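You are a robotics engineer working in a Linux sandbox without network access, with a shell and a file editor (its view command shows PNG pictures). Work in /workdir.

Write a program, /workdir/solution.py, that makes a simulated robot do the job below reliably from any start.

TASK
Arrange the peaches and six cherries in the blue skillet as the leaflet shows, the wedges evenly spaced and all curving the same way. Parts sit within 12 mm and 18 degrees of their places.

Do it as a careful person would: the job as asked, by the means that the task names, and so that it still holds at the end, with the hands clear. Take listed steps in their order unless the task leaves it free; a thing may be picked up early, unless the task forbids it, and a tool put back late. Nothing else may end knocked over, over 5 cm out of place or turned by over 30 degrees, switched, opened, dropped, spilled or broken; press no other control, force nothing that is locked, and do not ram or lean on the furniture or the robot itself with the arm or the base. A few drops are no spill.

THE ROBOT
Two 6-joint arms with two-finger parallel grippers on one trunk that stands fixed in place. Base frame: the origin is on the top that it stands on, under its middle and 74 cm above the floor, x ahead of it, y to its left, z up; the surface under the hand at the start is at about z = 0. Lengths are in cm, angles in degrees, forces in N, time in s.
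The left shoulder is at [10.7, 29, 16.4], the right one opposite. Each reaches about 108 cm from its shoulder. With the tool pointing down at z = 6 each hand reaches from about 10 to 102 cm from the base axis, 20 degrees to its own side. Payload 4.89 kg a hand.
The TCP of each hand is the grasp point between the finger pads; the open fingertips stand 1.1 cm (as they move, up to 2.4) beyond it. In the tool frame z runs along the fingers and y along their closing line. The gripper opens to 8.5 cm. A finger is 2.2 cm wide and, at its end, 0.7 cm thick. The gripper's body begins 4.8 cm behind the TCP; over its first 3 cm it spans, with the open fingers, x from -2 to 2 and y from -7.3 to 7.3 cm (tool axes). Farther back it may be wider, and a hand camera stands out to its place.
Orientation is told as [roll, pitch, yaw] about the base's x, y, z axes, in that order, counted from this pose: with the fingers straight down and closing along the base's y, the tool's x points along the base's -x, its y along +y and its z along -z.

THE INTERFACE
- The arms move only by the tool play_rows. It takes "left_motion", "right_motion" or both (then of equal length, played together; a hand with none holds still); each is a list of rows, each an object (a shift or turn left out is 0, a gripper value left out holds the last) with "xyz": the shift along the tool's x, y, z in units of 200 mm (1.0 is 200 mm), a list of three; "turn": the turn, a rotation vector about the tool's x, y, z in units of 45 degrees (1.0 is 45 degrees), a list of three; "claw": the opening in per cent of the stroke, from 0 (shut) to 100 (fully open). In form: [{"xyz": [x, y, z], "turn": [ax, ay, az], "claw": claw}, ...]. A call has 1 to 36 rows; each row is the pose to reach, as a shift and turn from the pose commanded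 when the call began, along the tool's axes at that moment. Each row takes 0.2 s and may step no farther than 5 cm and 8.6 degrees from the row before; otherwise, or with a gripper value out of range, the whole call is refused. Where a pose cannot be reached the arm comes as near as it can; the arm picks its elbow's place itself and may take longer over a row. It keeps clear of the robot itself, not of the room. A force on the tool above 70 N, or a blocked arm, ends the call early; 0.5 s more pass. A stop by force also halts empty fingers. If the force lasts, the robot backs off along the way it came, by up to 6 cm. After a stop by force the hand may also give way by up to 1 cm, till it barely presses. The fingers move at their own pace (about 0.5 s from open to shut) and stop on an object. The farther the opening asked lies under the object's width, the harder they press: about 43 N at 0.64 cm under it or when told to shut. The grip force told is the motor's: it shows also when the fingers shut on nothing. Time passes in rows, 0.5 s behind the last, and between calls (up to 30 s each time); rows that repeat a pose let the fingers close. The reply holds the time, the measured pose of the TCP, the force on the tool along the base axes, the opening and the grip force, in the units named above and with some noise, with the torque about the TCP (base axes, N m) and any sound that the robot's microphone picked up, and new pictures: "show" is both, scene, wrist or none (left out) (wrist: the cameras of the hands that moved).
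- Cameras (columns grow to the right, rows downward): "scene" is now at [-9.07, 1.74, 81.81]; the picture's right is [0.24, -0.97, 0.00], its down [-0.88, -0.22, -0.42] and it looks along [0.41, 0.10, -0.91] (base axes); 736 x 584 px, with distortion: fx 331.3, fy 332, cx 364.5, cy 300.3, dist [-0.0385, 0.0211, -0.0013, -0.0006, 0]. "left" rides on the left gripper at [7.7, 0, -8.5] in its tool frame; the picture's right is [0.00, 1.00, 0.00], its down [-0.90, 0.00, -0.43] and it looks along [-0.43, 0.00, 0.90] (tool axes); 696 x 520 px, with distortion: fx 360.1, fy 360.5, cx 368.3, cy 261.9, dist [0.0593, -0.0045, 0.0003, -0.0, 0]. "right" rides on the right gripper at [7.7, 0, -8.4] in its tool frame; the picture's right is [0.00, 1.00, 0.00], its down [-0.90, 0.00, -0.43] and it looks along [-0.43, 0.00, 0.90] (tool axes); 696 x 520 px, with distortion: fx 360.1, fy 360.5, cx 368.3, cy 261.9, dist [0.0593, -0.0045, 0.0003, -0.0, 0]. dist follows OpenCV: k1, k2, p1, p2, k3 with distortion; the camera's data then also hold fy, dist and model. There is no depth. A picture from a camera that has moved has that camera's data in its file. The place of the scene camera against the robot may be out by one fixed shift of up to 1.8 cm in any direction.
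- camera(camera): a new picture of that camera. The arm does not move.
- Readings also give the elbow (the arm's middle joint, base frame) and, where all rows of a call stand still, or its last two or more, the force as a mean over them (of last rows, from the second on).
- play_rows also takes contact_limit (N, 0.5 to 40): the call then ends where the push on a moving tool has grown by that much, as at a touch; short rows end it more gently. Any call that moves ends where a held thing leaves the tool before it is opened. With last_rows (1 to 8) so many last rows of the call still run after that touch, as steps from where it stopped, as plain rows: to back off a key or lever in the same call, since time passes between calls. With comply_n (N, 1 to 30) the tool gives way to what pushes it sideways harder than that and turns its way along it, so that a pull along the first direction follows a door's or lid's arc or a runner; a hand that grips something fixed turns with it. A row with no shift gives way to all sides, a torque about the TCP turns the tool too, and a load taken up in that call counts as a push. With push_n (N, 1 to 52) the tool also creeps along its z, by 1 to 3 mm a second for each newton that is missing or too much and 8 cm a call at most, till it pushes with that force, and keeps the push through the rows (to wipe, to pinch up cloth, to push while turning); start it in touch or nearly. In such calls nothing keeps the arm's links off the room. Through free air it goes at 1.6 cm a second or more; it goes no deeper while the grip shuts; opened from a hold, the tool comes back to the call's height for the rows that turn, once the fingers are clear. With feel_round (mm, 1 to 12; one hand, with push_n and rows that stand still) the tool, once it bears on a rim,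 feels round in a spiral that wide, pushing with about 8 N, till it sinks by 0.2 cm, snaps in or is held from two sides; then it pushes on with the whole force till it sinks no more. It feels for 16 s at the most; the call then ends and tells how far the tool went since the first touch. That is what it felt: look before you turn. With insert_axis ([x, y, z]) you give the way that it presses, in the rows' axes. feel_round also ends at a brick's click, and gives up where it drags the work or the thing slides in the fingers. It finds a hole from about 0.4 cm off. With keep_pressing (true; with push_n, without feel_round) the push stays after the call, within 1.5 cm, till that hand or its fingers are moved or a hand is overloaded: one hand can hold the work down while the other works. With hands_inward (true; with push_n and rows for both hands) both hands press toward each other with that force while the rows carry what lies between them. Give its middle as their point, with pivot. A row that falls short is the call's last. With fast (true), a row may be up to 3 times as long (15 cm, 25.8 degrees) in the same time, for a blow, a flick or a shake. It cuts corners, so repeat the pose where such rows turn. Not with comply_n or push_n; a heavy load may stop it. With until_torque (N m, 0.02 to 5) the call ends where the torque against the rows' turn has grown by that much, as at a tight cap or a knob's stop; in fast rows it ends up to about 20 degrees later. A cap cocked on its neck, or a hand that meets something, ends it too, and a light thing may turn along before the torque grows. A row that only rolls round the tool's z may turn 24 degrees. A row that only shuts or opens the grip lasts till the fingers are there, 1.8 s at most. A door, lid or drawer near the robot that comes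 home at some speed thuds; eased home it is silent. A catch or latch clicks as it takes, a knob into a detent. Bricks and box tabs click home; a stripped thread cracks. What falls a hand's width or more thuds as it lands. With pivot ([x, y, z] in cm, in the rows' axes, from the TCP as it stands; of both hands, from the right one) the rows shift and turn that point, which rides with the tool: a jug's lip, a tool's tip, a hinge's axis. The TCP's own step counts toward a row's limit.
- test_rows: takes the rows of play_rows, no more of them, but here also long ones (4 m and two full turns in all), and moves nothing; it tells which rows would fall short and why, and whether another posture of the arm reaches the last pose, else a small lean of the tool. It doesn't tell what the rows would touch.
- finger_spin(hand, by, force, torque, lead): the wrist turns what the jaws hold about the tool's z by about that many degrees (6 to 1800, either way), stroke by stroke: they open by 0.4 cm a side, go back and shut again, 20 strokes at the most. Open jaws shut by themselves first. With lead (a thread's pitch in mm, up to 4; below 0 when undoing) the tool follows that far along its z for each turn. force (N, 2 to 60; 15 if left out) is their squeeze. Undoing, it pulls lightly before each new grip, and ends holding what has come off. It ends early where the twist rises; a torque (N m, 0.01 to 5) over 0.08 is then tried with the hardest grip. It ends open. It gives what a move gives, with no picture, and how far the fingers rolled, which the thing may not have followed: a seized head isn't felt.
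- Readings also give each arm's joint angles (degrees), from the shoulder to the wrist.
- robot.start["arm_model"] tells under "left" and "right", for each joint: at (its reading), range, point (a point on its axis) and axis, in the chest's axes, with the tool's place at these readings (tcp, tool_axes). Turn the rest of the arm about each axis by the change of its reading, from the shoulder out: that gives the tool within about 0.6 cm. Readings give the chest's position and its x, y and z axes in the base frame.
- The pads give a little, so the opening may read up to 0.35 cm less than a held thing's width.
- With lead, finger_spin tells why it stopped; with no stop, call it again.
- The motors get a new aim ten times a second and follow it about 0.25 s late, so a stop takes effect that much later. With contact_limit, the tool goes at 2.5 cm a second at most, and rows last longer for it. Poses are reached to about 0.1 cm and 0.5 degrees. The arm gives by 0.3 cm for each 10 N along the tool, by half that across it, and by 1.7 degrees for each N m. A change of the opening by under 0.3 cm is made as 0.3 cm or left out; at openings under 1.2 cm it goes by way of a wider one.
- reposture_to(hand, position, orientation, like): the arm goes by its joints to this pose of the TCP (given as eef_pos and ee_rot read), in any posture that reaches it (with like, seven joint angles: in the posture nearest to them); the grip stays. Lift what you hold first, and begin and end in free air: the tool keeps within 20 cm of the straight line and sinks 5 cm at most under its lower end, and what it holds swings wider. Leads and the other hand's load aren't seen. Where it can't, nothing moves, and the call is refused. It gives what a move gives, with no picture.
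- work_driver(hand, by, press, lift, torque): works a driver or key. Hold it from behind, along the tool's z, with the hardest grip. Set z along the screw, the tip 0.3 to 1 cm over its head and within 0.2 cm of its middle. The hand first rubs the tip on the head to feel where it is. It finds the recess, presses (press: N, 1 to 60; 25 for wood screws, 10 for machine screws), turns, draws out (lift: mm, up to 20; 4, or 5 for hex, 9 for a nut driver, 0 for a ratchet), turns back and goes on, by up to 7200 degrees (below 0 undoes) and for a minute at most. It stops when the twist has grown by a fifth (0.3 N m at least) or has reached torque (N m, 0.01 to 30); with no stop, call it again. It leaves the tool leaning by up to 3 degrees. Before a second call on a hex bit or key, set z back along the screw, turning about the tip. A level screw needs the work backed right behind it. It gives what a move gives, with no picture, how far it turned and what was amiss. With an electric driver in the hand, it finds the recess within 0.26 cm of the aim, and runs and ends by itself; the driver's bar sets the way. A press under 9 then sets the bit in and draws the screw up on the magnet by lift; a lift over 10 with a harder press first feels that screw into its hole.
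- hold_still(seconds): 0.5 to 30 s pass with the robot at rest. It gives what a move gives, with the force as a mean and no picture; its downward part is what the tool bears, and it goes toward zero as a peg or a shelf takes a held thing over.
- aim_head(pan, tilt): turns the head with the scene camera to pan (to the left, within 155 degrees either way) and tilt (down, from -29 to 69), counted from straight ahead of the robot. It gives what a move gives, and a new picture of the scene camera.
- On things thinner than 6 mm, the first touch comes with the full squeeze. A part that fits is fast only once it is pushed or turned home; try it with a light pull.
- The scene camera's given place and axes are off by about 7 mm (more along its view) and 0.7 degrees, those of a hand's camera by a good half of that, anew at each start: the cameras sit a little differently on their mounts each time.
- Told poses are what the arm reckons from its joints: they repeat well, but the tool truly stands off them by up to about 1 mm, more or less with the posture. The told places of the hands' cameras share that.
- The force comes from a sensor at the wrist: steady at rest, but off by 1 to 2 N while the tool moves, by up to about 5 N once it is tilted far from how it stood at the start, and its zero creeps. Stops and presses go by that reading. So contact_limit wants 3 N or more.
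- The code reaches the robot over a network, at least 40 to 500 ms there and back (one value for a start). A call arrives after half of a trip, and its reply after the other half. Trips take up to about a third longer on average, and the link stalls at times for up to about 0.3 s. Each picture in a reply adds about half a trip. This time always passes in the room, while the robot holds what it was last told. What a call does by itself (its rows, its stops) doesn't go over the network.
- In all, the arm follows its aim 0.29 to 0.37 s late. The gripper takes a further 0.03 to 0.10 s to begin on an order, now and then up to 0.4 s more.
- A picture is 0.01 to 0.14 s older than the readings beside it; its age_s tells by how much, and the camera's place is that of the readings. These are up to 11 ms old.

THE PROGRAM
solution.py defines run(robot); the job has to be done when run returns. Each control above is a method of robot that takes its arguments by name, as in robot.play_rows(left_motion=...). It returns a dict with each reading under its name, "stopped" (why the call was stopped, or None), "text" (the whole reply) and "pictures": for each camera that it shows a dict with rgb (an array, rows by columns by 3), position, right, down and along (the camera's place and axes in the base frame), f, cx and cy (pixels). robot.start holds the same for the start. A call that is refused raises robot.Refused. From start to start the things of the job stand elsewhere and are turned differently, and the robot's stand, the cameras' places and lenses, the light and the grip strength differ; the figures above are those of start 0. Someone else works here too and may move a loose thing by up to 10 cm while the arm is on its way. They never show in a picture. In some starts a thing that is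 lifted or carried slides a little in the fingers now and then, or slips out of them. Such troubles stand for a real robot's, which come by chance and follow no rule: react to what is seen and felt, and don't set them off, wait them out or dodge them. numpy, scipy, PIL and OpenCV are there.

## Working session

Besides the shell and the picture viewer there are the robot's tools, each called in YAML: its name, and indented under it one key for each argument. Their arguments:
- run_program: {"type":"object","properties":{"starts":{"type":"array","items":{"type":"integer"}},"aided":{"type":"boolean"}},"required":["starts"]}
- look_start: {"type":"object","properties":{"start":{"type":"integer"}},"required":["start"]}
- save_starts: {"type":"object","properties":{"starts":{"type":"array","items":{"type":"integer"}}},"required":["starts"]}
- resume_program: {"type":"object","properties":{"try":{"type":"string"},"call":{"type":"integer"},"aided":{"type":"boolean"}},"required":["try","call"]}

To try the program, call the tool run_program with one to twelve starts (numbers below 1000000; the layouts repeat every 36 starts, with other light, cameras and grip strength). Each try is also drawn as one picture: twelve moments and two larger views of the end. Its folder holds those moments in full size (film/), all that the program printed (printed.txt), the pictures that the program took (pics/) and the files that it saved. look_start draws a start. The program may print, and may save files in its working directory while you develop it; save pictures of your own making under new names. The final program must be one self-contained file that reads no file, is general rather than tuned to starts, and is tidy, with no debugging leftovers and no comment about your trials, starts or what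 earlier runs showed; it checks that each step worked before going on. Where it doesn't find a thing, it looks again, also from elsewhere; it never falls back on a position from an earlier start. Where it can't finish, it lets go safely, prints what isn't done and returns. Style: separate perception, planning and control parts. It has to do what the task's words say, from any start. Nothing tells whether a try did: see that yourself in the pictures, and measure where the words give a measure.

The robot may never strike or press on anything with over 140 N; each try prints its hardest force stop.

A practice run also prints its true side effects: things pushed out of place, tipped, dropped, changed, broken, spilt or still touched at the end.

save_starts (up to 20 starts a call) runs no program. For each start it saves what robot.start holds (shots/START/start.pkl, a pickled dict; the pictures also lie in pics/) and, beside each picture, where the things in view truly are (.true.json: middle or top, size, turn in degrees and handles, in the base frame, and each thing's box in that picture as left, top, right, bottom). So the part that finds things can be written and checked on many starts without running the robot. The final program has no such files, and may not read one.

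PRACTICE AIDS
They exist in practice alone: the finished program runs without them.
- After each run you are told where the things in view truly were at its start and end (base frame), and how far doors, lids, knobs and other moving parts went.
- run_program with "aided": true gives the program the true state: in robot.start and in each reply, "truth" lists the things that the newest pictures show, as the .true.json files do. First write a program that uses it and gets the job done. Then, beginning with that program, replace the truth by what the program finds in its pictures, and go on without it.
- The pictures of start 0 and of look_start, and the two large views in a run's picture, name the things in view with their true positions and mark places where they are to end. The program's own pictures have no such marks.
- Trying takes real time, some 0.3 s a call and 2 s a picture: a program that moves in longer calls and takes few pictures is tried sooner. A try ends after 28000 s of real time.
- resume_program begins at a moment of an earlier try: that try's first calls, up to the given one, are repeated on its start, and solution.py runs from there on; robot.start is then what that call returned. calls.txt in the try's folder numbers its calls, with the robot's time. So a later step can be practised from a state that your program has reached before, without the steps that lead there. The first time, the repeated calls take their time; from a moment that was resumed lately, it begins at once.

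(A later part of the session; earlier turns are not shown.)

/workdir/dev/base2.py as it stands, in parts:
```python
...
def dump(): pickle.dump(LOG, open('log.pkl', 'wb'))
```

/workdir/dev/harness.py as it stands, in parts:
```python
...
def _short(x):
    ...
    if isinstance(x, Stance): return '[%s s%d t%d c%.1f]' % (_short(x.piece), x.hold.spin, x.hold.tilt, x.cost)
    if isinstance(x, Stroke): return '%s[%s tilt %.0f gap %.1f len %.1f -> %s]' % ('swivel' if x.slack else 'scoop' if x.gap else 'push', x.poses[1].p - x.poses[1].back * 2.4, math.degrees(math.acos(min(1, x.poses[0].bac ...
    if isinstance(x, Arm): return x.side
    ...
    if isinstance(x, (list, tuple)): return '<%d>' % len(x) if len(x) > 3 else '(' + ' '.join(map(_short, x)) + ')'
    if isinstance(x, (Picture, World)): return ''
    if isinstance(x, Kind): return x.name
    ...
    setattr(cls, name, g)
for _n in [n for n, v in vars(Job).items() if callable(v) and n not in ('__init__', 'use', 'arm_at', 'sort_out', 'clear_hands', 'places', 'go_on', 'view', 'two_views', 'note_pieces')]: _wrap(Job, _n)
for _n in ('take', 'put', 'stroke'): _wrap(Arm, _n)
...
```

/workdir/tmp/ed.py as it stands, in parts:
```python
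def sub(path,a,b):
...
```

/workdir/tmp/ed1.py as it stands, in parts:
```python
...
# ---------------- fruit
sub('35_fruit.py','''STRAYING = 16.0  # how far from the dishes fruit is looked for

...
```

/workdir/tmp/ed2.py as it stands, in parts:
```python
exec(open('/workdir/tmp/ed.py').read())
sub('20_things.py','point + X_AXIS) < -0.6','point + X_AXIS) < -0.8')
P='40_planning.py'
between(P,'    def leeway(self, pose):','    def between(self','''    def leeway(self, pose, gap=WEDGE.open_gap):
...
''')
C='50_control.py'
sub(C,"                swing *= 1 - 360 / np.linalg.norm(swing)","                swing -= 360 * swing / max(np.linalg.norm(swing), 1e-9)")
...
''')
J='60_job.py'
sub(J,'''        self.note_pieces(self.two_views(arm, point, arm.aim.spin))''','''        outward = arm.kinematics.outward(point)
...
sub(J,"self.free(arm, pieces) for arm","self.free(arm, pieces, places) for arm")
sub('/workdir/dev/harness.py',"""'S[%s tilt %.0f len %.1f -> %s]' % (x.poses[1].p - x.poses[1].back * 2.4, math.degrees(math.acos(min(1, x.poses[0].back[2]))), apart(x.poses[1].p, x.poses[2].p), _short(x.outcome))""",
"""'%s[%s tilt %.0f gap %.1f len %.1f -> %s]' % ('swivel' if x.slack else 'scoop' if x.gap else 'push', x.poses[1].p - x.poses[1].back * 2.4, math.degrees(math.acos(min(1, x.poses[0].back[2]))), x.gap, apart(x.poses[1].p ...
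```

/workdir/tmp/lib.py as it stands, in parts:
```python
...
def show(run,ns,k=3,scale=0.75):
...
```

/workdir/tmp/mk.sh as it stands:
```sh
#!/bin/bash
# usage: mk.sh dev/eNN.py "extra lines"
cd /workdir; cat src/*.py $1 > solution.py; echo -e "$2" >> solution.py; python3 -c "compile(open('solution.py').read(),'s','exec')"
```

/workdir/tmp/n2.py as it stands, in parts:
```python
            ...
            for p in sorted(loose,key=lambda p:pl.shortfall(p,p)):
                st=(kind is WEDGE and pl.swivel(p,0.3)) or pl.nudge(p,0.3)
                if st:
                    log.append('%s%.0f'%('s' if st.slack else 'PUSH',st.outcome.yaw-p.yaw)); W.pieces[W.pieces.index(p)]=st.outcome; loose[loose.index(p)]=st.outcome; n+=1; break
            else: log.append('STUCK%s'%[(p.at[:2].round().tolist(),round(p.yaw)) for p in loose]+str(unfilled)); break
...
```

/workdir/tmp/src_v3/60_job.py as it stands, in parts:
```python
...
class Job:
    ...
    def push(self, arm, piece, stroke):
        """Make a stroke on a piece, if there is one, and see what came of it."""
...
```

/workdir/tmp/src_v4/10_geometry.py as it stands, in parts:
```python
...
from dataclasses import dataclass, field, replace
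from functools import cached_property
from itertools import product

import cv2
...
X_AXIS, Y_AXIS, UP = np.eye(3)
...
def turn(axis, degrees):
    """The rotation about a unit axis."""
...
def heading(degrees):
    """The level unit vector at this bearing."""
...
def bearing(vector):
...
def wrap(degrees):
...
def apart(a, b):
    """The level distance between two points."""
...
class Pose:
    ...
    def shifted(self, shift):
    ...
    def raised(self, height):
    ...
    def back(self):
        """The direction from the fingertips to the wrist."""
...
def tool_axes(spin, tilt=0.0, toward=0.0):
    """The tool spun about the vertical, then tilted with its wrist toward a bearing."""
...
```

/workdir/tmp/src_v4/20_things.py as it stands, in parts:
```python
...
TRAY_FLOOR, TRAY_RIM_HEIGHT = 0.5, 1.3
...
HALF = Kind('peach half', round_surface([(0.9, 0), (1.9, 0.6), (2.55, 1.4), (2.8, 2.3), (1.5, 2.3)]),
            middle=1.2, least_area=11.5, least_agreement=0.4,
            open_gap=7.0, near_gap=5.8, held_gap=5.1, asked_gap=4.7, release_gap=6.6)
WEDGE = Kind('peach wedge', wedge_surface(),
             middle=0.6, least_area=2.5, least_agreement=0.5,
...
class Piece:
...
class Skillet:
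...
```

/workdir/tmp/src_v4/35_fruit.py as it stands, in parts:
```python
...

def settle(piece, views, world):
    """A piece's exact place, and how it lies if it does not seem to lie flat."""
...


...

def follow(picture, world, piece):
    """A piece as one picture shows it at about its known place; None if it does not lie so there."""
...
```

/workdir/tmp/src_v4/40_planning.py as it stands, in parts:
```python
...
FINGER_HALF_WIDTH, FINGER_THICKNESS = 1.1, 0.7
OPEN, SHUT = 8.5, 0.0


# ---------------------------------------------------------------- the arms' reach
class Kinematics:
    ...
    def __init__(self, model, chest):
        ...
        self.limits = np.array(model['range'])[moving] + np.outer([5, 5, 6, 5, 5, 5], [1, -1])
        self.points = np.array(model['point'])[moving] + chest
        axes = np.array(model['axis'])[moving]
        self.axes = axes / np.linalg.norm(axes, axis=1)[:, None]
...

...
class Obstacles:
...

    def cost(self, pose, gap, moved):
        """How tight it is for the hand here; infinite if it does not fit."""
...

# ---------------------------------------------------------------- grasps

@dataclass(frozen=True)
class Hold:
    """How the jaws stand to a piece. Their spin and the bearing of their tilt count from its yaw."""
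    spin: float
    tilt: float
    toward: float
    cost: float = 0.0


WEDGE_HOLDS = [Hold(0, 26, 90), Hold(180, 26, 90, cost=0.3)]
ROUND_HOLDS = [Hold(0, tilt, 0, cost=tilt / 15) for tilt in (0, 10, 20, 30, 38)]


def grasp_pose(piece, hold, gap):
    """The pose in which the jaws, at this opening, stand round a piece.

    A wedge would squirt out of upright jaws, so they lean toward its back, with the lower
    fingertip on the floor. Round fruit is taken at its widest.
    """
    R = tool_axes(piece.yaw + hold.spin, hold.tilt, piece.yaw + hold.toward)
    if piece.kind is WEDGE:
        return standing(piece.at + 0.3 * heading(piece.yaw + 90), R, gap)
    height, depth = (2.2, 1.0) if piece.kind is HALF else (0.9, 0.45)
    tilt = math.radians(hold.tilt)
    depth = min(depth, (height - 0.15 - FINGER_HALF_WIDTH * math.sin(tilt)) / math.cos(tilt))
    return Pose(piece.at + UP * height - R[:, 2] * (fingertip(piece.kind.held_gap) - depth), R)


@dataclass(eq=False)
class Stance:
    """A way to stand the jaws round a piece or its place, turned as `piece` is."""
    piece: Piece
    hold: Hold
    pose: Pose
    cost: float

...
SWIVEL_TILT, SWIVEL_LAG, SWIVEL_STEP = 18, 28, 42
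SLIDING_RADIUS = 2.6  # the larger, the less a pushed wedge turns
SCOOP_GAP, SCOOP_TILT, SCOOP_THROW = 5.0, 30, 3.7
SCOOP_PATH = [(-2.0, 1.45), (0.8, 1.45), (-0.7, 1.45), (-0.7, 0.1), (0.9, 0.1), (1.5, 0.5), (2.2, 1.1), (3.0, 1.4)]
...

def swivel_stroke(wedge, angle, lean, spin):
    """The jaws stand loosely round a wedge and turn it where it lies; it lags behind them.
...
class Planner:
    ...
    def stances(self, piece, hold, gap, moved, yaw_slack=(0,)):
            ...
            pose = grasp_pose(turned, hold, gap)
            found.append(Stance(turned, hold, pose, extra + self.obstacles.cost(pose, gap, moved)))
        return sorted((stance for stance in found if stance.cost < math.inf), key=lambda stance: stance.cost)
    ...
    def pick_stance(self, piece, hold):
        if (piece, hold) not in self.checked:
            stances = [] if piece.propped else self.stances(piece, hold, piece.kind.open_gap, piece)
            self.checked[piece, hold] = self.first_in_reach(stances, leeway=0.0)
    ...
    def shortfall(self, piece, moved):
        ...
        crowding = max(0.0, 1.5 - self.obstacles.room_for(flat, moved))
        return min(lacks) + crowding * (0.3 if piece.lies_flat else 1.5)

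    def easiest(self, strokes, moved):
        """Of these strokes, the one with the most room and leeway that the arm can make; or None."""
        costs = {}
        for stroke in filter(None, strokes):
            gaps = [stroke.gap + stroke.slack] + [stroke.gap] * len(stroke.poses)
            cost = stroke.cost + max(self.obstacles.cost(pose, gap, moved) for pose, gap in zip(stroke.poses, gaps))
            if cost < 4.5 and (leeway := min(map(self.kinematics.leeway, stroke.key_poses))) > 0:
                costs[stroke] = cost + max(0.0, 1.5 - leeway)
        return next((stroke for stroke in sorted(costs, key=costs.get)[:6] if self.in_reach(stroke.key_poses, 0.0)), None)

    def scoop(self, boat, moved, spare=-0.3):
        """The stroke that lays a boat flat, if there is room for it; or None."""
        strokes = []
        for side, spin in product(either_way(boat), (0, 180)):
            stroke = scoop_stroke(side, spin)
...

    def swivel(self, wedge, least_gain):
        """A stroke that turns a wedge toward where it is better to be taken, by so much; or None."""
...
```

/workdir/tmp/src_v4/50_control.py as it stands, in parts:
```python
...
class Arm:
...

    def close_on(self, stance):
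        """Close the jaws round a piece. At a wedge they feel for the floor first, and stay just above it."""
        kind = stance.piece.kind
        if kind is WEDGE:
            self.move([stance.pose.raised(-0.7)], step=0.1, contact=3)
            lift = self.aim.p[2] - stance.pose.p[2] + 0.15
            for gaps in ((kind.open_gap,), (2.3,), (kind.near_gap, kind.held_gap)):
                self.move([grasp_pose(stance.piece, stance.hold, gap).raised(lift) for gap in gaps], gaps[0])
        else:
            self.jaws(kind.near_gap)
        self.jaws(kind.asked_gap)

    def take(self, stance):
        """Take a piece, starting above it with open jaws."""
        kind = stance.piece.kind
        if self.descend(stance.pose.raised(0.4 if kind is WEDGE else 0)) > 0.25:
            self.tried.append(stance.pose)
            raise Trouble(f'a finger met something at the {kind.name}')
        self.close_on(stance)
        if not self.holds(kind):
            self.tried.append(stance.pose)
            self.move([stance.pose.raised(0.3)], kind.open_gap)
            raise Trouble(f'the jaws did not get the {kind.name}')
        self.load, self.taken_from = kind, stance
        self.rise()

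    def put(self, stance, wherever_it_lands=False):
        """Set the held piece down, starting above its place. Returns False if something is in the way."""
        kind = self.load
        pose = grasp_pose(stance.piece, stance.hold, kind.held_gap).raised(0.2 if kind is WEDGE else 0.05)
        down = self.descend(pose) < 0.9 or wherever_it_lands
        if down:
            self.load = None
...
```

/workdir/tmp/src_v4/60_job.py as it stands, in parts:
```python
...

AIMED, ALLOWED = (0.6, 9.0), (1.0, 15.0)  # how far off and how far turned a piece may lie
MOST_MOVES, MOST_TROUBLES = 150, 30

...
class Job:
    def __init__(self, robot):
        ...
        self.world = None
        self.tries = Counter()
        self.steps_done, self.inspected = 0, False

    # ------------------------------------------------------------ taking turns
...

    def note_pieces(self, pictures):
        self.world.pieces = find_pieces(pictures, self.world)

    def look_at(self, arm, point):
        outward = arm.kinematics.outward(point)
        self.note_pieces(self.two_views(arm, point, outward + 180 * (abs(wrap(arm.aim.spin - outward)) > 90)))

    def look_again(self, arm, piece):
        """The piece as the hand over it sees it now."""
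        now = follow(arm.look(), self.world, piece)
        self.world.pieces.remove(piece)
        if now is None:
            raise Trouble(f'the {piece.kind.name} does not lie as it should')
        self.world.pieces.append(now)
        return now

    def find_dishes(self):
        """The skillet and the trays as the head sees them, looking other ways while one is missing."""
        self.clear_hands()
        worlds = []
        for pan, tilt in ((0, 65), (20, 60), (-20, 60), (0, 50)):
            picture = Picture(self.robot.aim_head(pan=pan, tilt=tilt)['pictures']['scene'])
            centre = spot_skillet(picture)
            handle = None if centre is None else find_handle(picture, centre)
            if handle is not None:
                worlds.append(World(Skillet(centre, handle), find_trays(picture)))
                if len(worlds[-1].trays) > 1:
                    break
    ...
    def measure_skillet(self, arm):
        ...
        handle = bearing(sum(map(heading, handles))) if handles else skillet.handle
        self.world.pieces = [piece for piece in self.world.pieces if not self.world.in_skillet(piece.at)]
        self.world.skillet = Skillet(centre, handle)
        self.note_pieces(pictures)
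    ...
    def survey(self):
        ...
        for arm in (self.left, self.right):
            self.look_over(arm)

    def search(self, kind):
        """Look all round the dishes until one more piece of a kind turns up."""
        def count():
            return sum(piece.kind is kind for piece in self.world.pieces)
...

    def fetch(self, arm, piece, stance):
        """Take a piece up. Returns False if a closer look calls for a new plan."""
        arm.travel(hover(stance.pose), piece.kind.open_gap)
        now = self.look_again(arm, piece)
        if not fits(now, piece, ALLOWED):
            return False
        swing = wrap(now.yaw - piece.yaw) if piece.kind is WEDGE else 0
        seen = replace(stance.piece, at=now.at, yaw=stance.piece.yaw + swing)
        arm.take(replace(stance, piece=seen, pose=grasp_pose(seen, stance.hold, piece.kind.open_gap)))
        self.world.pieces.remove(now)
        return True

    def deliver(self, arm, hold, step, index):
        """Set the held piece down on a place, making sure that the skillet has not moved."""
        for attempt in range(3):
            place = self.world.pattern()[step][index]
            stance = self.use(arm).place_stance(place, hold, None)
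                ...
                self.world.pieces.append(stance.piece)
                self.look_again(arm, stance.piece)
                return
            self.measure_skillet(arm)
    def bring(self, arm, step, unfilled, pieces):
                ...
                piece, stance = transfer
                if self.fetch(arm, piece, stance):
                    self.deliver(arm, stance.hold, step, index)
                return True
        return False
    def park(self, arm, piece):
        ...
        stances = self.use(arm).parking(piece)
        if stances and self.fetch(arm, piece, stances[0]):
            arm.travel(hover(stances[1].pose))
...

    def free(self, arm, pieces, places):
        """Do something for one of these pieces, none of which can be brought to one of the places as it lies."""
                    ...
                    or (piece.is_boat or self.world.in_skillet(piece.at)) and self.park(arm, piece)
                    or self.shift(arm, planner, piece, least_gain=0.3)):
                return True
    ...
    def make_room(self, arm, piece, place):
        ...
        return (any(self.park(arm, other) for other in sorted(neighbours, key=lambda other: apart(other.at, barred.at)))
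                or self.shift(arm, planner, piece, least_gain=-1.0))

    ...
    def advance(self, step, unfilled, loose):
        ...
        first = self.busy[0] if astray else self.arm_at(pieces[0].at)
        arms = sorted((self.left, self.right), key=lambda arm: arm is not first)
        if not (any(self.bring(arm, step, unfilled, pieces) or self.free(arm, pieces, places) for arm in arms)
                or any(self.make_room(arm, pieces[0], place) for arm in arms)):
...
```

```bash
cd /workdir && cat > tmp/ed3.py <<'EOF'
exec(open('/workdir/tmp/ed.py').read())
P='40_planning.py'
sub(P,"""        self.points = np.array(model['point'])[moving] + chest
""","""        self.limits[1, 0] = max(self.limits[1, 0], SHOULDER_BACK)
        self.points = np.array(model['point'])[moving] + chest
""")
sub(P,"""OPEN, SHUT = 8.5, 0.0
""","""OPEN, SHUT = 8.5, 0.0
SHOULDER_BACK = -52.0  # beyond this angle the elbow meets the trunk
""")
between(P,"    def cost(self, pose, gap, moved):","# ---------------------------------------------------------------- grasps",'''    def entangled(self, piece, moved):
        """Whether a piece is seen to be propped up, or must be so since it overlaps something."""
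        return piece.propped or self.room_for(piece, moved) < -0.25

    def cost(self, poses, gap, moved):
        """How tight it gets for the hand at these poses; infinite if it does not fit."""
        points = self.near(poses[len(poses) // 2].p, moved)
        room = min(clearance(pose, gap, points) for pose in poses)
        room_behind = min(clearance(pose, gap, self.leaflet) for pose in {poses[0], poses[-1]})
        if min(room, room_behind) < -0.3:
            return math.inf
        return 3 * max(0.0, 0.7 - room) + 10 * max(0.0, -room) + max(0.0, 1 - room_behind)


''')
sub(P,"{poses[0], poses[-1]}","poses[::max(1, len(poses) - 1)]")
sub(P,"SLIDING_RADIUS = 2.6  # the larger, the less a pushed wedge turns\n","PUSH_HEIGHTS = 0.15, 0.45, 0.85, 1.45  # the higher ones pass over a tray's rim\n")
between(P,"@dataclass(eq=False)\nclass Push:","def swivel_stroke",'''@dataclass(frozen=True)
class Pusher:
    """How the fingers are set for a push. With a spin of 0 they go side by side."""
    gap: float
    spin: float
    slack: float = 0.0


BLADE, FORK = Pusher(SHUT, 90), Pusher(1.4, 0, slack=0.6)


def push_ways(piece):
    """The ways to push a piece so that it does not turn: the bearing faced, the push's slant to it, the pushers.

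    A wedge is pushed at its back, at its thin edge, or with a horn between the fingers.
    """
    if piece.kind is not WEDGE:
        return [(facing, 0, (BLADE, FORK)) for facing in range(0, 360, 30)]
    return ([(piece.yaw + side, slant, (BLADE, FORK)) for side in (-90, 90) for slant in (-25, 0, 25)]
            + [(piece.yaw + end, 0, (FORK,)) for end in (16, 164)])


def push_stroke(piece, outcome, facing, pusher, R, height):
    """A straight push by fingers that are set as R, with their tips at a height over the piece's foot."""
    ahead, start = heading(facing), standing(piece.at + UP * height, R, pusher.gap)
    while (room := clearance(start, pusher.gap + pusher.slack, piece.points)) < 0.45:
        start = start.shifted(ahead * min(-0.1, room - 0.45))
    shift = (outcome.at - piece.at) * [1, 1, 0]
    pushing = [start.shifted(0.45 * ahead + part) for part in np.linspace(0, shift, 2 + int(np.linalg.norm(shift) / 1.2))]
    unseen = ahead @ R[:, 0] < -0.5
    return Stroke([start, *pushing, pushing[-1].shifted(-0.4 * ahead)], pusher.gap, outcome, pusher.slack,
                  cost=10 * (1 + R[2, 2]) + 0.7 * unseen + height)


''')
sub(P,"extra + self.obstacles.cost(pose, gap, moved)","extra + self.obstacles.cost([pose], gap, moved)")
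sub(P,"stances = [] if piece.propped else self.stances(piece, hold, piece.kind.open_gap, piece)",
      "stances = [] if self.obstacles.entangled(piece, piece) else self.stances(piece, hold, piece.kind.open_gap, piece)")
sub(P,"        return min(lacks) + crowding * (0.3 if piece.lies_flat else 1.5)\n",
      "        return min(lacks) + crowding * (1.5 if piece.is_boat else 0.3) + self.obstacles.entangled(piece, moved)\n")
between(P,"    def easiest(self","    def scoop(self",'''    def easiest(self, strokes, moved):
        """Of these strokes, the one with the most room that the arm can make; or None."""
        costs = {}
        for stroke in strokes:
            cost = stroke.cost + self.obstacles.cost(stroke.poses[:1], stroke.gap + stroke.slack, moved)
            if cost < 4.5:
                cost = max(cost, stroke.cost + self.obstacles.cost(stroke.poses, stroke.gap, moved))
            if cost < 4.5:
                costs[stroke] = cost
        reachable = (stroke for stroke in sorted(costs, key=costs.get)
                     if all(self.kinematics.leeway(pose) > 0.3 for pose in stroke.key_poses))
        return next((stroke for stroke in islice(reachable, 6) if self.in_reach(stroke.key_poses, 0.0)), None)

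''')
between(P,"    def swivel(self, wedge",None,'''    def swivels(self, wedge, sense):
        """Ever wider turns of a wedge: how it would lie, the effort, and the strokes that begin the turn."""
        for angle in range(20, 190, 10):
            step = sense * angle / math.ceil(angle / SWIVEL_STEP)
            strokes = starmap(partial(swivel_stroke, wedge, step), product((0, 30, 60, 90), (0, 180)))
            yield replace(wedge, yaw=wedge.yaw + sense * angle), angle / 100, strokes

    def pushes(self, piece, facing, slant, pushers):
        """Ever longer pushes of a piece: how it would lie, the effort, and the strokes that do it."""
        outward = self.kinematics.outward(piece.at)
        leans = [(0, outward)] + [(tilt, outward + toward) for tilt in (18, 35) for toward in range(0, 360, 45)]
        hands = [(pusher, tool_axes(facing + pusher.spin + spin, *lean))
                 for pusher, spin, lean in product(pushers, (0, 180), leans)]

        def strokes(outcome):
            for (pusher, R), height in product(hands, PUSH_HEIGHTS):
                if pusher.gap * abs(R[2, 1]) < 0.6:
                    yield push_stroke(piece, outcome, facing, pusher, R, height)

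        for length in range(1 + piece.propped, 9):
            at = piece.at * [1, 1, 0] + length * heading(facing + slant)
            outcome = Piece(piece.kind, at + UP * self.world.floor_at(at), piece.yaw, piece.roll * piece.is_boat)
            yield outcome, 0.4 + 0.06 * length + abs(slant) / 150, strokes(outcome)

    def shift(self, piece, least_gain):
        """The turn or push that does most to make a piece fit to be taken, if it gains so much; or None."""
        ways = [self.pushes(piece, *way) for way in push_ways(piece)]
        if piece.kind is WEDGE and piece.lies_flat and not self.obstacles.entangled(piece, piece):
            ways += [self.swivels(piece, sense) for sense in (-1, 1)]
        enough = self.shortfall(piece, piece) - least_gain
        snug = min(-0.2, self.obstacles.room_for(piece, piece) - 0.1)
        options = []
        for way in ways:
            for outcome, effort, strokes in way:
                if self.obstacles.room_for(outcome, piece) < snug:
                    break
                if (shortfall := self.shortfall(outcome, piece)) < enough:
                    options.append((shortfall + effort, strokes))
        options.sort(key=lambda option: option[0])
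        return next(filter(None, (self.easiest(strokes, piece) for _, strokes in options)), None)
''')
G='10_geometry.py'
sub(G,"from functools import cached_property\nfrom itertools import product\n","from functools import cached_property, partial\nfrom itertools import islice, product, starmap\n")

F='35_fruit.py'
between(F,"def settle(piece","def follow(",'''def showing(views, piece):
    """Those of the views that show a piece well."""
    return [view for view in views if view.picture.looks_down_on(piece.at) and view.share_shown(piece) > 0.75]


def least_agreement(views, piece):
    return min((view.agreement(piece) for view in showing(views, piece)), default=1.0)


def settle(piece, views, world):
    """A piece's exact place, and how it lies if it does not seem to lie flat."""
    floor = np.append(piece.at[:2], world.support_at(piece.at, piece.kind))
    gain, piece = fit_flat(Piece(piece.kind, floor, piece.yaw), views, 0.15, 3)
    if least_agreement(views, piece) < 0.85:
        others = [fit_freely(piece, views)]
        for roll, swing in product(BOAT_ROLLS, (0, 180)) if piece.kind is WEDGE else ():
            boat_gain, boat = fit_flat(replace(piece, yaw=piece.yaw + swing, roll=roll), views, 0.6, 4)
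            others.append((boat_gain * 1.06, boat))
        other_gain, other = max(others, key=lambda fit: fit[0])
        if other_gain > 1.15 * gain:
            return other
    return piece


def explain(views, world, kinds, wanted, unmoved):
    """The pieces that explain the views' patches: those that have not moved, then one for each thick patch left."""
    pieces, tried = list(unmoved), []
    while len(tried) < 30:
        for view in views:
            view.leave_to_explain(pieces)
        spots = [spot for view in views for spot in view.thick_spots(TRAY_FLOOR + 1, 0.9)
                 if wanted(spot[1]) and all(apart(spot[1], other) > 0.8 for other in tried)]
        if not spots:
            break
        _, spot = max(spots, key=lambda spot: spot[0])
        tried.append(spot)
        one_half = any(piece.kind is HALF for piece in pieces + world.pieces)
        fits = [fit_at(spot, kind, views, world) for kind in kinds if not (kind is HALF and one_half)]
        fits = [(gain, piece) for gain, piece in fits if gain > piece.kind.least_area * max(2, len(showing(views, piece)))]
        if fits:
            pieces.append(max(fits, key=lambda fit: fit[0])[1])
    for index, piece in enumerate(pieces):
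        if len(shown_by := showing(views, piece)) > 1:
            for view in shown_by:
                view.leave_to_explain(pieces[:index] + pieces[index + 1:])
            pieces[index] = settle(piece, shown_by, world)
    return pieces


def find_pieces(pictures, world):
    """The world's pieces, with those that two or more of these pictures show found anew."""
    found, kept = [], []
    for inside, kinds in product((True, False), ((HALF, WEDGE), (CHERRY,))):
        views = [Evidence(picture, kinds[0], world.skillet, inside) for picture in pictures]

        def believable(piece):
            return len(showing(views, piece)) > 1 and (world.on_a_dish(piece.at) or least_agreement(views, piece) > 0.4)

        def wanted(point):
            return world.in_skillet(point) == inside and world.may_hold_fruit(point)

        known = [piece for piece in world.pieces if piece.kind in kinds and world.in_skillet(piece.at) == inside]
        unmoved = [piece for piece in known if piece.lies_flat and least_agreement(views, piece) > 0.8]
        found += filter(believable, explain(views, replace(world, pieces=found + kept), kinds, wanted, unmoved))
        kept += [piece for piece in known if len(showing(views, piece)) < 2]
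    return found + [piece for piece in kept if not replace(world, pieces=found).nearest(piece.kind, piece.at, 1.2)]


''')

C='50_control.py'
between(C,"    def close_on(self","    def put(self",'''    def close_on(self, stance):
        """Close the jaws round a piece. Returns False as soon as it does not feel as it should.

        At a wedge the jaws feel for the floor first, and stay just above it while they narrow.
        """
        kind = stance.piece.kind
        if kind is WEDGE:
            self.move([stance.pose.raised(-0.7)], step=0.1, contact=3)
            floor = self.aim.p[2] - stance.pose.p[2]
            if floor > 0.12:
                return False
            for gaps in ((kind.open_gap,), (2.3,), (kind.near_gap, kind.held_gap)):
                self.move([grasp_pose(stance.piece, stance.hold, gap).raised(floor + 0.15) for gap in gaps], gaps[0])
                if self.grip > 1.5:
                    return False
        else:
            self.jaws(kind.near_gap)
        self.jaws(kind.asked_gap)
        return self.holds(kind)

    def take(self, stance):
        """Take a piece, starting above it with open jaws."""
        kind = stance.piece.kind
        if self.descend(stance.pose.raised(0.4 if kind is WEDGE else 0)) > 0.25:
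            raise Trouble(f'a finger met something at the {kind.name}')
        if not self.close_on(stance):
            self.move([self.aim.raised(0.3)], kind.open_gap)
            raise Trouble(f'the jaws did not get the {kind.name}')
        self.load, self.taken_from = kind, stance
        self.rise()

''')

J='60_job.py'
sub(J,"AIMED, ALLOWED = (0.6, 9.0), (1.0, 15.0)  # how far off and how far turned a piece may lie\n",
      "SAME, AIMED, ALLOWED = (0.45, 8.0), (0.6, 9.0), (1.0, 15.0)  # how far off and how far turned a piece may lie\n"
      "CLOSE_VIEWS = (7, 0, 0), (-4, 8, 0), (-4, -8, 0)  # the hand's places from a point, ahead and to the left\n")
sub(J,"""        self.tries = Counter()
""","""        self.tries = Counter()
        self.examined, self.mishaps = [], []
""")
between(J,"    def note_pieces(self","    def find_dishes",'''    def note_pieces(self, pictures):
        """Take in what the pictures show. A piece that could not be taken twice over cannot lie as it seems to."""
        self.world.pieces = [replace(piece, propped=True) if sum(apart(piece.at, spot) < 0.7 for spot in self.mishaps) > 1
                             else piece for piece in find_pieces(pictures, self.world)]

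    def examine(self, arm, point):
        """See from three sides and from near by how the fruit lies about a point."""
        outward = arm.kinematics.outward(point)
        spin = outward + 180 * (abs(wrap(arm.aim.spin - outward)) > 90)
        with suppress(NoView):
            self.note_pieces([self.view(arm, point + turn(UP, spin) @ offset, 16, spin) for offset in CLOSE_VIEWS])
        self.examined += [piece for piece in self.world.pieces if apart(piece.at, point) < 6]

    def is_examined(self, piece):
        return piece.kind is not WEDGE or any(
            fits(piece, other, SAME) and piece.lies_flat == other.lies_flat for other in self.examined)

    def look_again(self, arm, piece, tolerance):
        """The piece as the hand over it sees it now. It has to lie as it was thought to."""
        now = follow(arm.look(), self.world, piece)
        self.world.pieces.remove(piece)
        if now is None or not fits(now, piece, tolerance):
            raise Trouble(f'the {piece.kind.name} does not lie as it should')
        self.world.pieces.append(now)
        return now

''')
sub(J,"""        self.world.pieces = [piece for piece in self.world.pieces if not self.world.in_skillet(piece.at)]
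""","""        if apart(centre, skillet.centre) > 0.4:
            self.world.pieces = [piece for piece in self.world.pieces if not self.world.in_skillet(piece.at)]
""")
sub(J,"""            self.look_over(arm)

    def search""","""            self.look_over(arm)
        if not self.tries:
            self.examined = [piece for piece in self.world.pieces if piece.lies_flat]

    def search""")
between(J,"    def fetch(self","    def deliver(self",'''    def fetch(self, arm, piece, stance):
        """Take a piece up, after a last look at it."""
        arm.travel(hover(stance.pose), piece.kind.open_gap)
        self.mishaps.append(piece.at)
        now = self.look_again(arm, piece, SAME if piece.kind is WEDGE else ALLOWED)
        swing = wrap(now.yaw - piece.yaw) if piece.kind is WEDGE else 0
        seen = replace(stance.piece, at=now.at, yaw=stance.piece.yaw + swing)
        arm.take(replace(stance, piece=seen, pose=grasp_pose(seen, stance.hold, piece.kind.open_gap)))
        self.forget(now)

    def forget(self, piece):
        """Forget a piece that has left its spot, and the mishaps there."""
        self.world.pieces.remove(piece)
        self.mishaps = [spot for spot in self.mishaps if apart(spot, piece.at) > 1.5]

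''')
sub(J,"                self.look_again(arm, stance.piece)\n","                self.examined.append(self.look_again(arm, stance.piece, AIMED if place.kind is WEDGE else ALLOWED))\n")
sub(J,"""                if self.fetch(arm, piece, stance):
                    self.deliver(arm, stance.hold, step, index)
""","""                self.fetch(arm, piece, stance)
                self.deliver(arm, stance.hold, step, index)
""")
between(J,"        if stances and self.fetch(arm, piece, stances[0]):","    def free(self",'''        if stances:
            self.fetch(arm, piece, stances[0])
            arm.travel(hover(stances[1].pose))
            arm.put(stances[1], wherever_it_lands=True)
            self.world.pieces.append(stances[1].piece)
            self.examine(arm, stances[1].piece.at)
        return bool(stances)

    def work_on(self, arm, piece, stroke):
        """Make a stroke on a piece, if there is one, and see what came of it."""
        if stroke is None:
            return False
        arm.travel(hover(stroke.poses[0]), stroke.gap + stroke.slack)
        self.mishaps.append(piece.at)
        now = piece if piece.propped else self.look_again(arm, piece, AIMED)
        arm.stroke(replace(stroke, poses=[pose.shifted(now.at - piece.at) for pose in stroke.poses]))
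        self.forget(now)
        self.world.pieces.append(stroke.outcome)
        self.examine(arm, (now.at + 2 * stroke.outcome.at) / 3)
        return True

''')
sub(J,"or self.shift(arm, planner, piece, least_gain=0.3)):","or self.work_on(arm, piece, planner.shift(piece, least_gain=0.3))):")
sub(J,"or self.shift(arm, planner, piece, least_gain=-1.0))","or self.work_on(arm, piece, planner.shift(piece, least_gain=-1.0)))")
sub(J,"""        arms = sorted((self.left, self.right), key=lambda arm: arm is not first)
""","""        doubtful = next((piece for piece in pieces if not self.is_examined(piece)), None)
        if doubtful:
            return self.examine(first, doubtful.at)
        arms = sorted((self.left, self.right), key=lambda arm: arm is not first)
""")
H='/workdir/dev/harness.py'
sub(H,"('swivel' if x.slack else 'scoop' if x.gap else 'push', x.poses[1].p - x.poses[1].back * 2.4, math.degrees(math.acos(min(1, x.poses[0].back[2]))), x.gap, apart(x.poses[1].p, x.poses[2].p), _short(x.outcome))",
 "('swivel' if x.slack > 0.9 else 'scoop' if x.gap > 4 else 'fork' if x.gap else 'blade', x.poses[1].p - x.poses[1].back * 2.4, math.degrees(math.acos(min(1, x.poses[0].back[2]))), x.gap, apart(x.poses[1].p, x.poses[-2].p), _short(x.outcome))")
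sub(H,"(Picture, World)","(Picture, World, Planner)")
sub(H,"'two_views', 'note_pieces')","'two_views', 'note_pieces', 'is_examined', 'forget')")
sub('/workdir/tmp/n2.py',"st=(kind is WEDGE and pl.swivel(p,0.3)) or pl.nudge(p,0.3)","st=pl.shift(p,0.3)")
sub('/workdir/tmp/n2.py',"'s' if st.slack else 'PUSH',st.outcome.yaw-p.yaw","'s' if st.slack>.9 else 'FORK' if st.gap else 'BLADE',st.outcome.yaw-p.yaw if st.slack>.9 else apart(st.outcome.at,p.at)")
EOF
python3 tmp/ed3.py && tmp/build.sh && (python3 tmp/n2.py $(seq 0 17) > tmp/o1.txt 2>&1 & python3 tmp/n2.py $(seq 18 35) > tmp/o2.txt 2>&1; wait; cat tmp/o1.txt tmp/o2.txt)
```

```text
0 h w w w w w w w w w w c c c c c 2s
1 h w w w W w w w W w s-20 w c c c c(0.8,2.8) c 3s
2 h w w w w w s-30 w s-30 w s-40 w s-40 w c c c c c c 5s
3 h w w w w w w w w s-20 w s-20 w c c c c c 3s
4 h w w w w w w s-20 w s-20 w s-20 w s-30 w c c c c c 5s
5 h w w w w w s-20 w s-30 w s-30 w s-30 w c c c c c c 5s
6 h w w w w w W W w s-20 w s-20 w c c c c c 3s
7 h W(2.8,1.3) s-20 w s-20 w s-20 w s-30 w s-40 w s-25 s-30 w s-30 s-30 w FORK8 s-30 w c c c c c c 10s
8 h w w W w w w w W w s-20 w c c c c c 3s
9 h w w w w w w s-20 w s-40 w s-20 w s-20 w c c c c c 4s
10 h w w w w w s-25 w s-40 w s-40 w s-40 w s-40 w c c c c c 5s
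11 h w w w w w s-30 w s-30 w s-40 w s-25 s-20 w s-25 s-30 w c c c c c 7s
12 h w w w w w W w W s-20 w s-20 w c c c c c 4s
13 h w w w w w w w w w w c c c c c 3s
14 h w w w w w w s-20 w s-20 w s-30 w s-20 w c c c c c 5s
15 h w w W w w w w w w w c c c c c 2s
16 h w w w w w s-20 w s-20 w s-25 w s-30 w s-40 w c c c c c 5s
17 h w w w w w w w w s-20 w s-20 w c c c c c 4s
18 h w w w w w s-20 w s-30 w s-30 w s-30 w c c c(2.0,1.4) c c c 5s
19 h w w w W w w w s-20 w FORK7 w FORK8 W c c c c c 5s
20 h w w w w w w w w s-20 w s-20 w c c c c c 3s
21 h w s-20 w s-20 w s-20 w s-20 w s-40 w s-30 s-30 w s-25 s-30 w FORK8 s-20 w c c c c c c 10s
22 h w w w w w w s-20 w s-20 w s-30 w s-30 w c c c c c 4s
23 h w w W w w w w w s-40 w FORK7 w c c c c c 4s
24 h w w w w w s-30 W s-30 w s-40 w s-25 s-30 w s-25 s-30 w c c c c c 6s
25 h w w w w w w s-20 w s-20 w s-30 w s-30 w c c c c c 4s
26 h w w w w w w w s-20 w s-25 w s-20 w c c c c c 3s
27 h w w w w w s-40 w s-20 w s-20 w s-30 w s-30 w c c c c c 5s
28 h w w w w w w w s-40 w s-40 w c c c c c c 4s
29 h w w w w w s-25 w s-40 w s-40 w s-25 s-20 w s-40 w c c c c(1.8,2.6) c 7s
30 h w s-20 w s-20 w s-20 w s-20 w s-40 w s-30 s-30 w s-25 s-30 w c c c c(0.6,2.6) c c 8s
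31 h w w w w w W w W s-20 w s-20 w c c c c BLADE2 c 5s
32 h w w w w w w w w s-30 w s-30 w c c c c c 3s
33 h w s-20 w s-20 w s-40 w s-30 w s-40 w s-25 s-30 w s-25 s-30 w FORK8 s-40 w FORK7 BLADE4 s-40 w c c c c c 15s
34 h w s-20 w s-20 w s-40 w s-30 w s-40 w s-25 s-30 w s-25 s-30 w FORK8 s-40 w FORK7 BLADE4 s-30 w c c c c 15s
35 h w w w w w s-40 w s-25 s-30 w s-25 s-20 w s-25 s-20 w s-30 s-25 w c(2.8,1.4) c(3.8,1.6) c c c 9s
```

```bash
cd /workdir && cat > dev/e39.py <<'EOF'

import json, time as _t
np.set_printoptions(precision=2, suppress=True)
KINDS = {'peach wedge': WEDGE, 'peach half': HALF, 'candied cherry': CHERRY}
def run(robot):
    rng=np.random.default_rng(int(robot.start['left_eef_pos'][0]*100)+SEED); t0=_t.time()
    job=Job(robot); job.survey(); W=job.world; L=job.left
    job.advance=None
    # thin out the tray
    wedges=sorted([p for p in W.pieces if p.kind is WEDGE],key=lambda p:-apart(p.at,L.kinematics.base))
    done=0
    for p in wedges[:8]:
        try:
            pl=job.use(L); place=W.skillet.place(WEDGE,6.5,120*done+60) if done<3 else None
            if place is None: break
            tr=pl.transfer([p],place)
            if not tr: continue
            job.fetch(L,p,tr[1]); st=pl.place_stance(place,tr[1].hold,p); L.travel(hover(st.pose)); L.put(st,True); done+=1
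        except Trouble as e: print(e); L.unload()
    D=[]
    def truth(point):
        pose=job.use(L).view(point,26,L.aim.spin); L.travel(pose)
        return [t for t in robot.camera(camera='left')['truth'] if t['name']=='peach wedge']
    def as_piece(t):
        c=np.array(t['centre']); flat=23<t['tilt']<27
        return Piece(WEDGE,np.append(c[:2],W.floor_at(c)),t['yaw'],propped=not flat)
    for spot in [W.skillet.centre, [t for t in W.trays if job.arm_at(t.mean(axis=0)) is L][0].mean(axis=0)]*3:
        T=truth(spot)
        for n in range(COUNT):
            if _t.time()-t0>LIMIT: break
            W.pieces=[as_piece(t) for t in T]; pl=job.use(L); L.tried=[]
            for _ in range(200):
                p=W.pieces[rng.integers(len(W.pieces))]
                if p.propped or W.in_skillet(p.at)!=W.in_skillet(spot) or not W.on_a_dish(p.at): continue
                ways=push_ways(p); way=ways[rng.choice(8,p=[.06,.1,.06,.06,.1,.06,.28,.28])]
                opts=[]
                for o,e,s in pl.pushes(p,*way):
                    if pl.obstacles.room_for(o,p)<0.2: break
                    opts.append((o,s))
                if len(opts)<3: continue
                o,s=opts[-1]; s=[x for x in s if rng.random()<0.3]
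                for x in s: x.cost=rng.random()*2+0.3*x.cost
                st=pl.easiest(s,p)
                if st: break
            else: break
            d=heading(way[0]+way[1]); back=st.poses[0].back
            rec=dict(rel=round(wrap(way[0]-p.yaw)),slant=way[1],gap=st.gap,tilt=round(math.degrees(math.acos(min(1,back[2])))),lean=round(wrap(bearing(back)-way[0])),
                     h=round(min((st.poses[0].p+fingertip_corners(st.poses[0].R,st.gap))[:,2])-p.at[2],2),L=len(opts),pan=bool(W.in_skillet(p.at)))
            try:
                L.travel(hover(st.poses[0]),st.gap+st.slack); L.stroke(st); rec['short']=round(apart(L.aim.p,st.poses[-1].p),1)
            except Trouble as e: rec['trouble']=str(e)[:50]; L.rise()
            old=[q for q in W.pieces if q is not p]; T=truth(spot)
            t=min([t for t in T if all(apart(t['centre'],q.at)>0.3 for q in old)] or T,key=lambda t:apart(t['centre'],o.at)); mv=turn(UP,-bearing(d))@(np.array(t['centre'])-p.at)
            rec.update(along=round(mv[0],1),side=round(mv[1],1),turned=round(wrap(t['yaw']-p.yaw)),after=round(t['tilt']))
            D.append(rec); json.dump(D,open('D.json','w'))
    print(len(D))
EOF
tmp/mk.sh dev/e39.py "SEED=0; COUNT=8; LIMIT=800"
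```

```text
(no output)
```

run_program:
  starts: [0,13,15]
  aided: true

```text
start 0: the program ran to its end; ended at 665 s after 442 calls; force stops 0; side effects: none; picture: runs/049_start0/film.png
truly, at the start (base frame, cm): peach wedge middle [35.4, 42.4, 1.1], turned -12.0 degrees; peach wedge middle [34.2, 37.0, 1.1], turned -8.0 degrees; peach wedge middle [33.1, 31.6, 1.1], turned -18.0 degrees; peach wedge middle [31.9, 26.2, 1.1], turned -9.0 degrees; peach wedge middle [30.7, 20.9, 1.1], turned -11.0 degrees; peach wedge middle [44.4, 40.4, 1.1], turned -18.0 degrees; peach wedge middle [43.2, 35.0, 1.1], turned -7.0 degrees; peach wedge middle [42.1, 29.6, 1.1], turned -15.0 degrees; peach wedge middle [40.9, 24.3, 1.1], turned -15.0 degrees; peach wedge middle [39.7, 18.9, 1.1], turned -7.0 degrees; peach half middle [14.7, -14.0, 1.7], turned -54.0 degrees; candied cherry middle [16.3, -20.4, 1.3], turned -54.0 degrees; candied cherry middle [18.9, -24.0, 1.3], turned -4.0 degrees; candied cherry middle [21.4, -27.6, 1.3], turned 46.0 degrees; candied cherry middle [20.2, -17.6, 1.3], turned 96.0 degrees; candied cherry middle [22.8, -21.2, 1.3], turned 146.0 degrees
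truly, at the end (base frame, cm): peach wedge middle [30.6, -8.2, 1.5], turned -97.0 degrees; peach wedge middle [33.7, 36.6, 1.1], turned -5.0 degrees; peach wedge middle [36.2, 30.8, 1.1], turned -23.0 degrees; peach wedge middle [31.2, 25.4, 1.1], turned -33.0 degrees; peach wedge middle [30.7, 20.9, 1.1], turned -11.0 degrees; peach wedge middle [36.3, 27.5, 1.1], turned -7.0 degrees; peach wedge middle [35.9, 3.2, 1.5], turned 137.0 degrees; peach wedge middle [43.1, 30.4, 1.1], turned -22.0 degrees; peach wedge middle [41.1, 0.4, 1.5], turned 41.0 degrees; peach wedge middle [39.1, 16.7, 1.1], turned -11.0 degrees; peach half middle [14.7, -14.0, 1.7], turned -54.0 degrees; candied cherry middle [16.3, -20.4, 1.3], turned -54.0 degrees; candied cherry middle [18.9, -24.0, 1.3], turned -4.0 degrees; candied cherry middle [21.4, -27.6, 1.3], turned 46.0 degrees; candied cherry middle [20.2, -17.6, 1.3], turned 96.0 degrees; candied cherry middle [22.8, -21.2, 1.3], turned 146.0 degrees
the peach wedge slipped out of the jaws
the peach wedge slipped out of the jaws
the peach wedge does not lie as it should
the peach wedge does not lie as it should
21

start 13: the program ran to its end; ended at 670 s after 511 calls; force stops 0; side effects: none; picture: runs/049_start13/film.png
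truly, at the start (base frame, cm): peach wedge middle [34.7, 39.4, 1.1], turned 2.0 degrees; peach wedge middle [34.9, 33.9, 1.1], turned 7.0 degrees; peach wedge middle [35.2, 28.4, 1.1], turned -4.0 degrees; peach wedge middle [35.4, 22.9, 1.1], turned 6.0 degrees; peach wedge middle [35.7, 17.4, 1.1], turned 4.0 degrees; peach wedge middle [43.9, 39.8, 1.1], turned -3.0 degrees; peach wedge middle [44.1, 34.3, 1.1], turned 8.0 degrees; peach wedge middle [44.4, 28.8, 1.1], turned 0.0 degrees; peach wedge middle [44.6, 23.3, 1.1], turned 0.0 degrees; peach wedge middle [44.8, 17.8, 1.1], turned 8.0 degrees; peach half middle [24.8, -20.9, 1.7], turned -93.0 degrees; candied cherry middle [22.0, -26.9, 1.3], turned -93.0 degrees; candied cherry middle [21.8, -31.3, 1.3], turned -43.0 degrees; candied cherry middle [21.6, -35.7, 1.3], turned 7.0 degrees; candied cherry middle [26.8, -27.2, 1.3], turned 57.0 degrees; candied cherry middle [26.6, -31.6, 1.3], turned 107.0 degrees
truly, at the end (base frame, cm): peach wedge middle [34.7, 39.4, 1.1], turned 2.0 degrees; peach wedge middle [34.9, 33.9, 1.1], turned 7.0 degrees; peach wedge middle [39.7, 31.0, 1.1], turned 1.0 degrees; peach wedge middle [35.1, 21.8, 1.1], turned 7.0 degrees; peach wedge middle [35.7, 17.3, 1.1], turned 5.0 degrees; peach wedge middle [42.5, 39.8, 1.1], turned -6.0 degrees; peach wedge middle [40.5, 36.6, 1.1], turned 8.0 degrees; peach wedge middle [30.4, -8.5, 1.5], turned -87.0 degrees; peach wedge middle [33.3, 5.5, 1.5], turned 137.0 degrees; peach wedge middle [38.1, 1.4, 1.5], turned 0.0 degrees; peach half middle [24.8, -20.9, 1.7], turned -93.0 degrees; candied cherry middle [22.0, -26.9, 1.3], turned -93.0 degrees; candied cherry middle [21.8, -31.3, 1.3], turned -43.0 degrees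; candied cherry middle [21.6, -35.7, 1.3], turned 7.0 degrees; candied cherry middle [26.8, -27.2, 1.3], turned 57.0 degrees; candied cherry middle [26.6, -31.6, 1.3], turned 107.0 degrees
30

start 15: the program ran to its end; ended at 706 s after 501 calls; force stops 0; side effects: none; picture: runs/049_start15/film.png
truly, at the start (base frame, cm): peach wedge middle [35.1, 52.9, 1.1], turned -2.0 degrees; peach wedge middle [34.9, 47.4, 1.1], turned 2.0 degrees; peach wedge middle [34.7, 42.0, 1.1], turned -8.0 degrees; peach wedge middle [34.5, 36.5, 1.1], turned 1.0 degrees; peach wedge middle [34.3, 31.0, 1.1], turned -1.0 degrees; peach wedge middle [44.3, 52.6, 1.1], turned -8.0 degrees; peach wedge middle [44.1, 47.1, 1.1], turned 3.0 degrees; peach wedge middle [43.9, 41.6, 1.1], turned -5.0 degrees; peach wedge middle [43.7, 36.1, 1.1], turned -5.0 degrees; peach wedge middle [43.5, 30.6, 1.1], turned 3.0 degrees; peach half middle [18.3, -15.2, 1.7], turned -65.0 degrees; candied cherry middle [18.8, -21.8, 1.3], turned -65.0 degrees; candied cherry middle [20.7, -25.8, 1.3], turned -15.0 degrees; candied cherry middle [22.5, -29.8, 1.3], turned 35.0 degrees; candied cherry middle [23.1, -19.8, 1.3], turned 85.0 degrees; candied cherry middle [25.0, -23.8, 1.3], turned 135.0 degrees
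truly, at the end (base frame, cm): peach wedge middle [35.1, 52.9, 1.1], turned -2.0 degrees; peach wedge middle [35.8, 48.1, 1.1], turned -2.0 degrees; peach wedge middle [35.4, 41.7, 1.1], turned -8.0 degrees; peach wedge middle [37.3, 36.6, 1.1], turned 8.0 degrees; peach wedge middle [35.3, 30.9, 1.1], turned 0.0 degrees; peach wedge middle [43.3, 8.0, 1.5], turned 6.0 degrees; peach wedge middle [31.2, 1.4, 1.5], turned -102.0 degrees; peach wedge middle [42.9, 43.1, 1.1], turned -7.0 degrees; peach wedge middle [43.5, 34.1, 1.1], turned 6.0 degrees; peach wedge middle [35.9, 13.8, 1.5], turned 163.0 degrees; peach half middle [18.3, -15.2, 1.7], turned -65.0 degrees; candied cherry middle [18.8, -21.8, 1.3], turned -65.0 degrees; candied cherry middle [20.7, -25.8, 1.3], turned -15.0 degrees; candied cherry middle [22.5, -29.8, 1.3], turned 35.0 degrees; candied cherry middle [23.1, -19.8, 1.3], turned 85.0 degrees; candied cherry middle [25.0, -23.8, 1.3], turned 135.0 degrees
28
```

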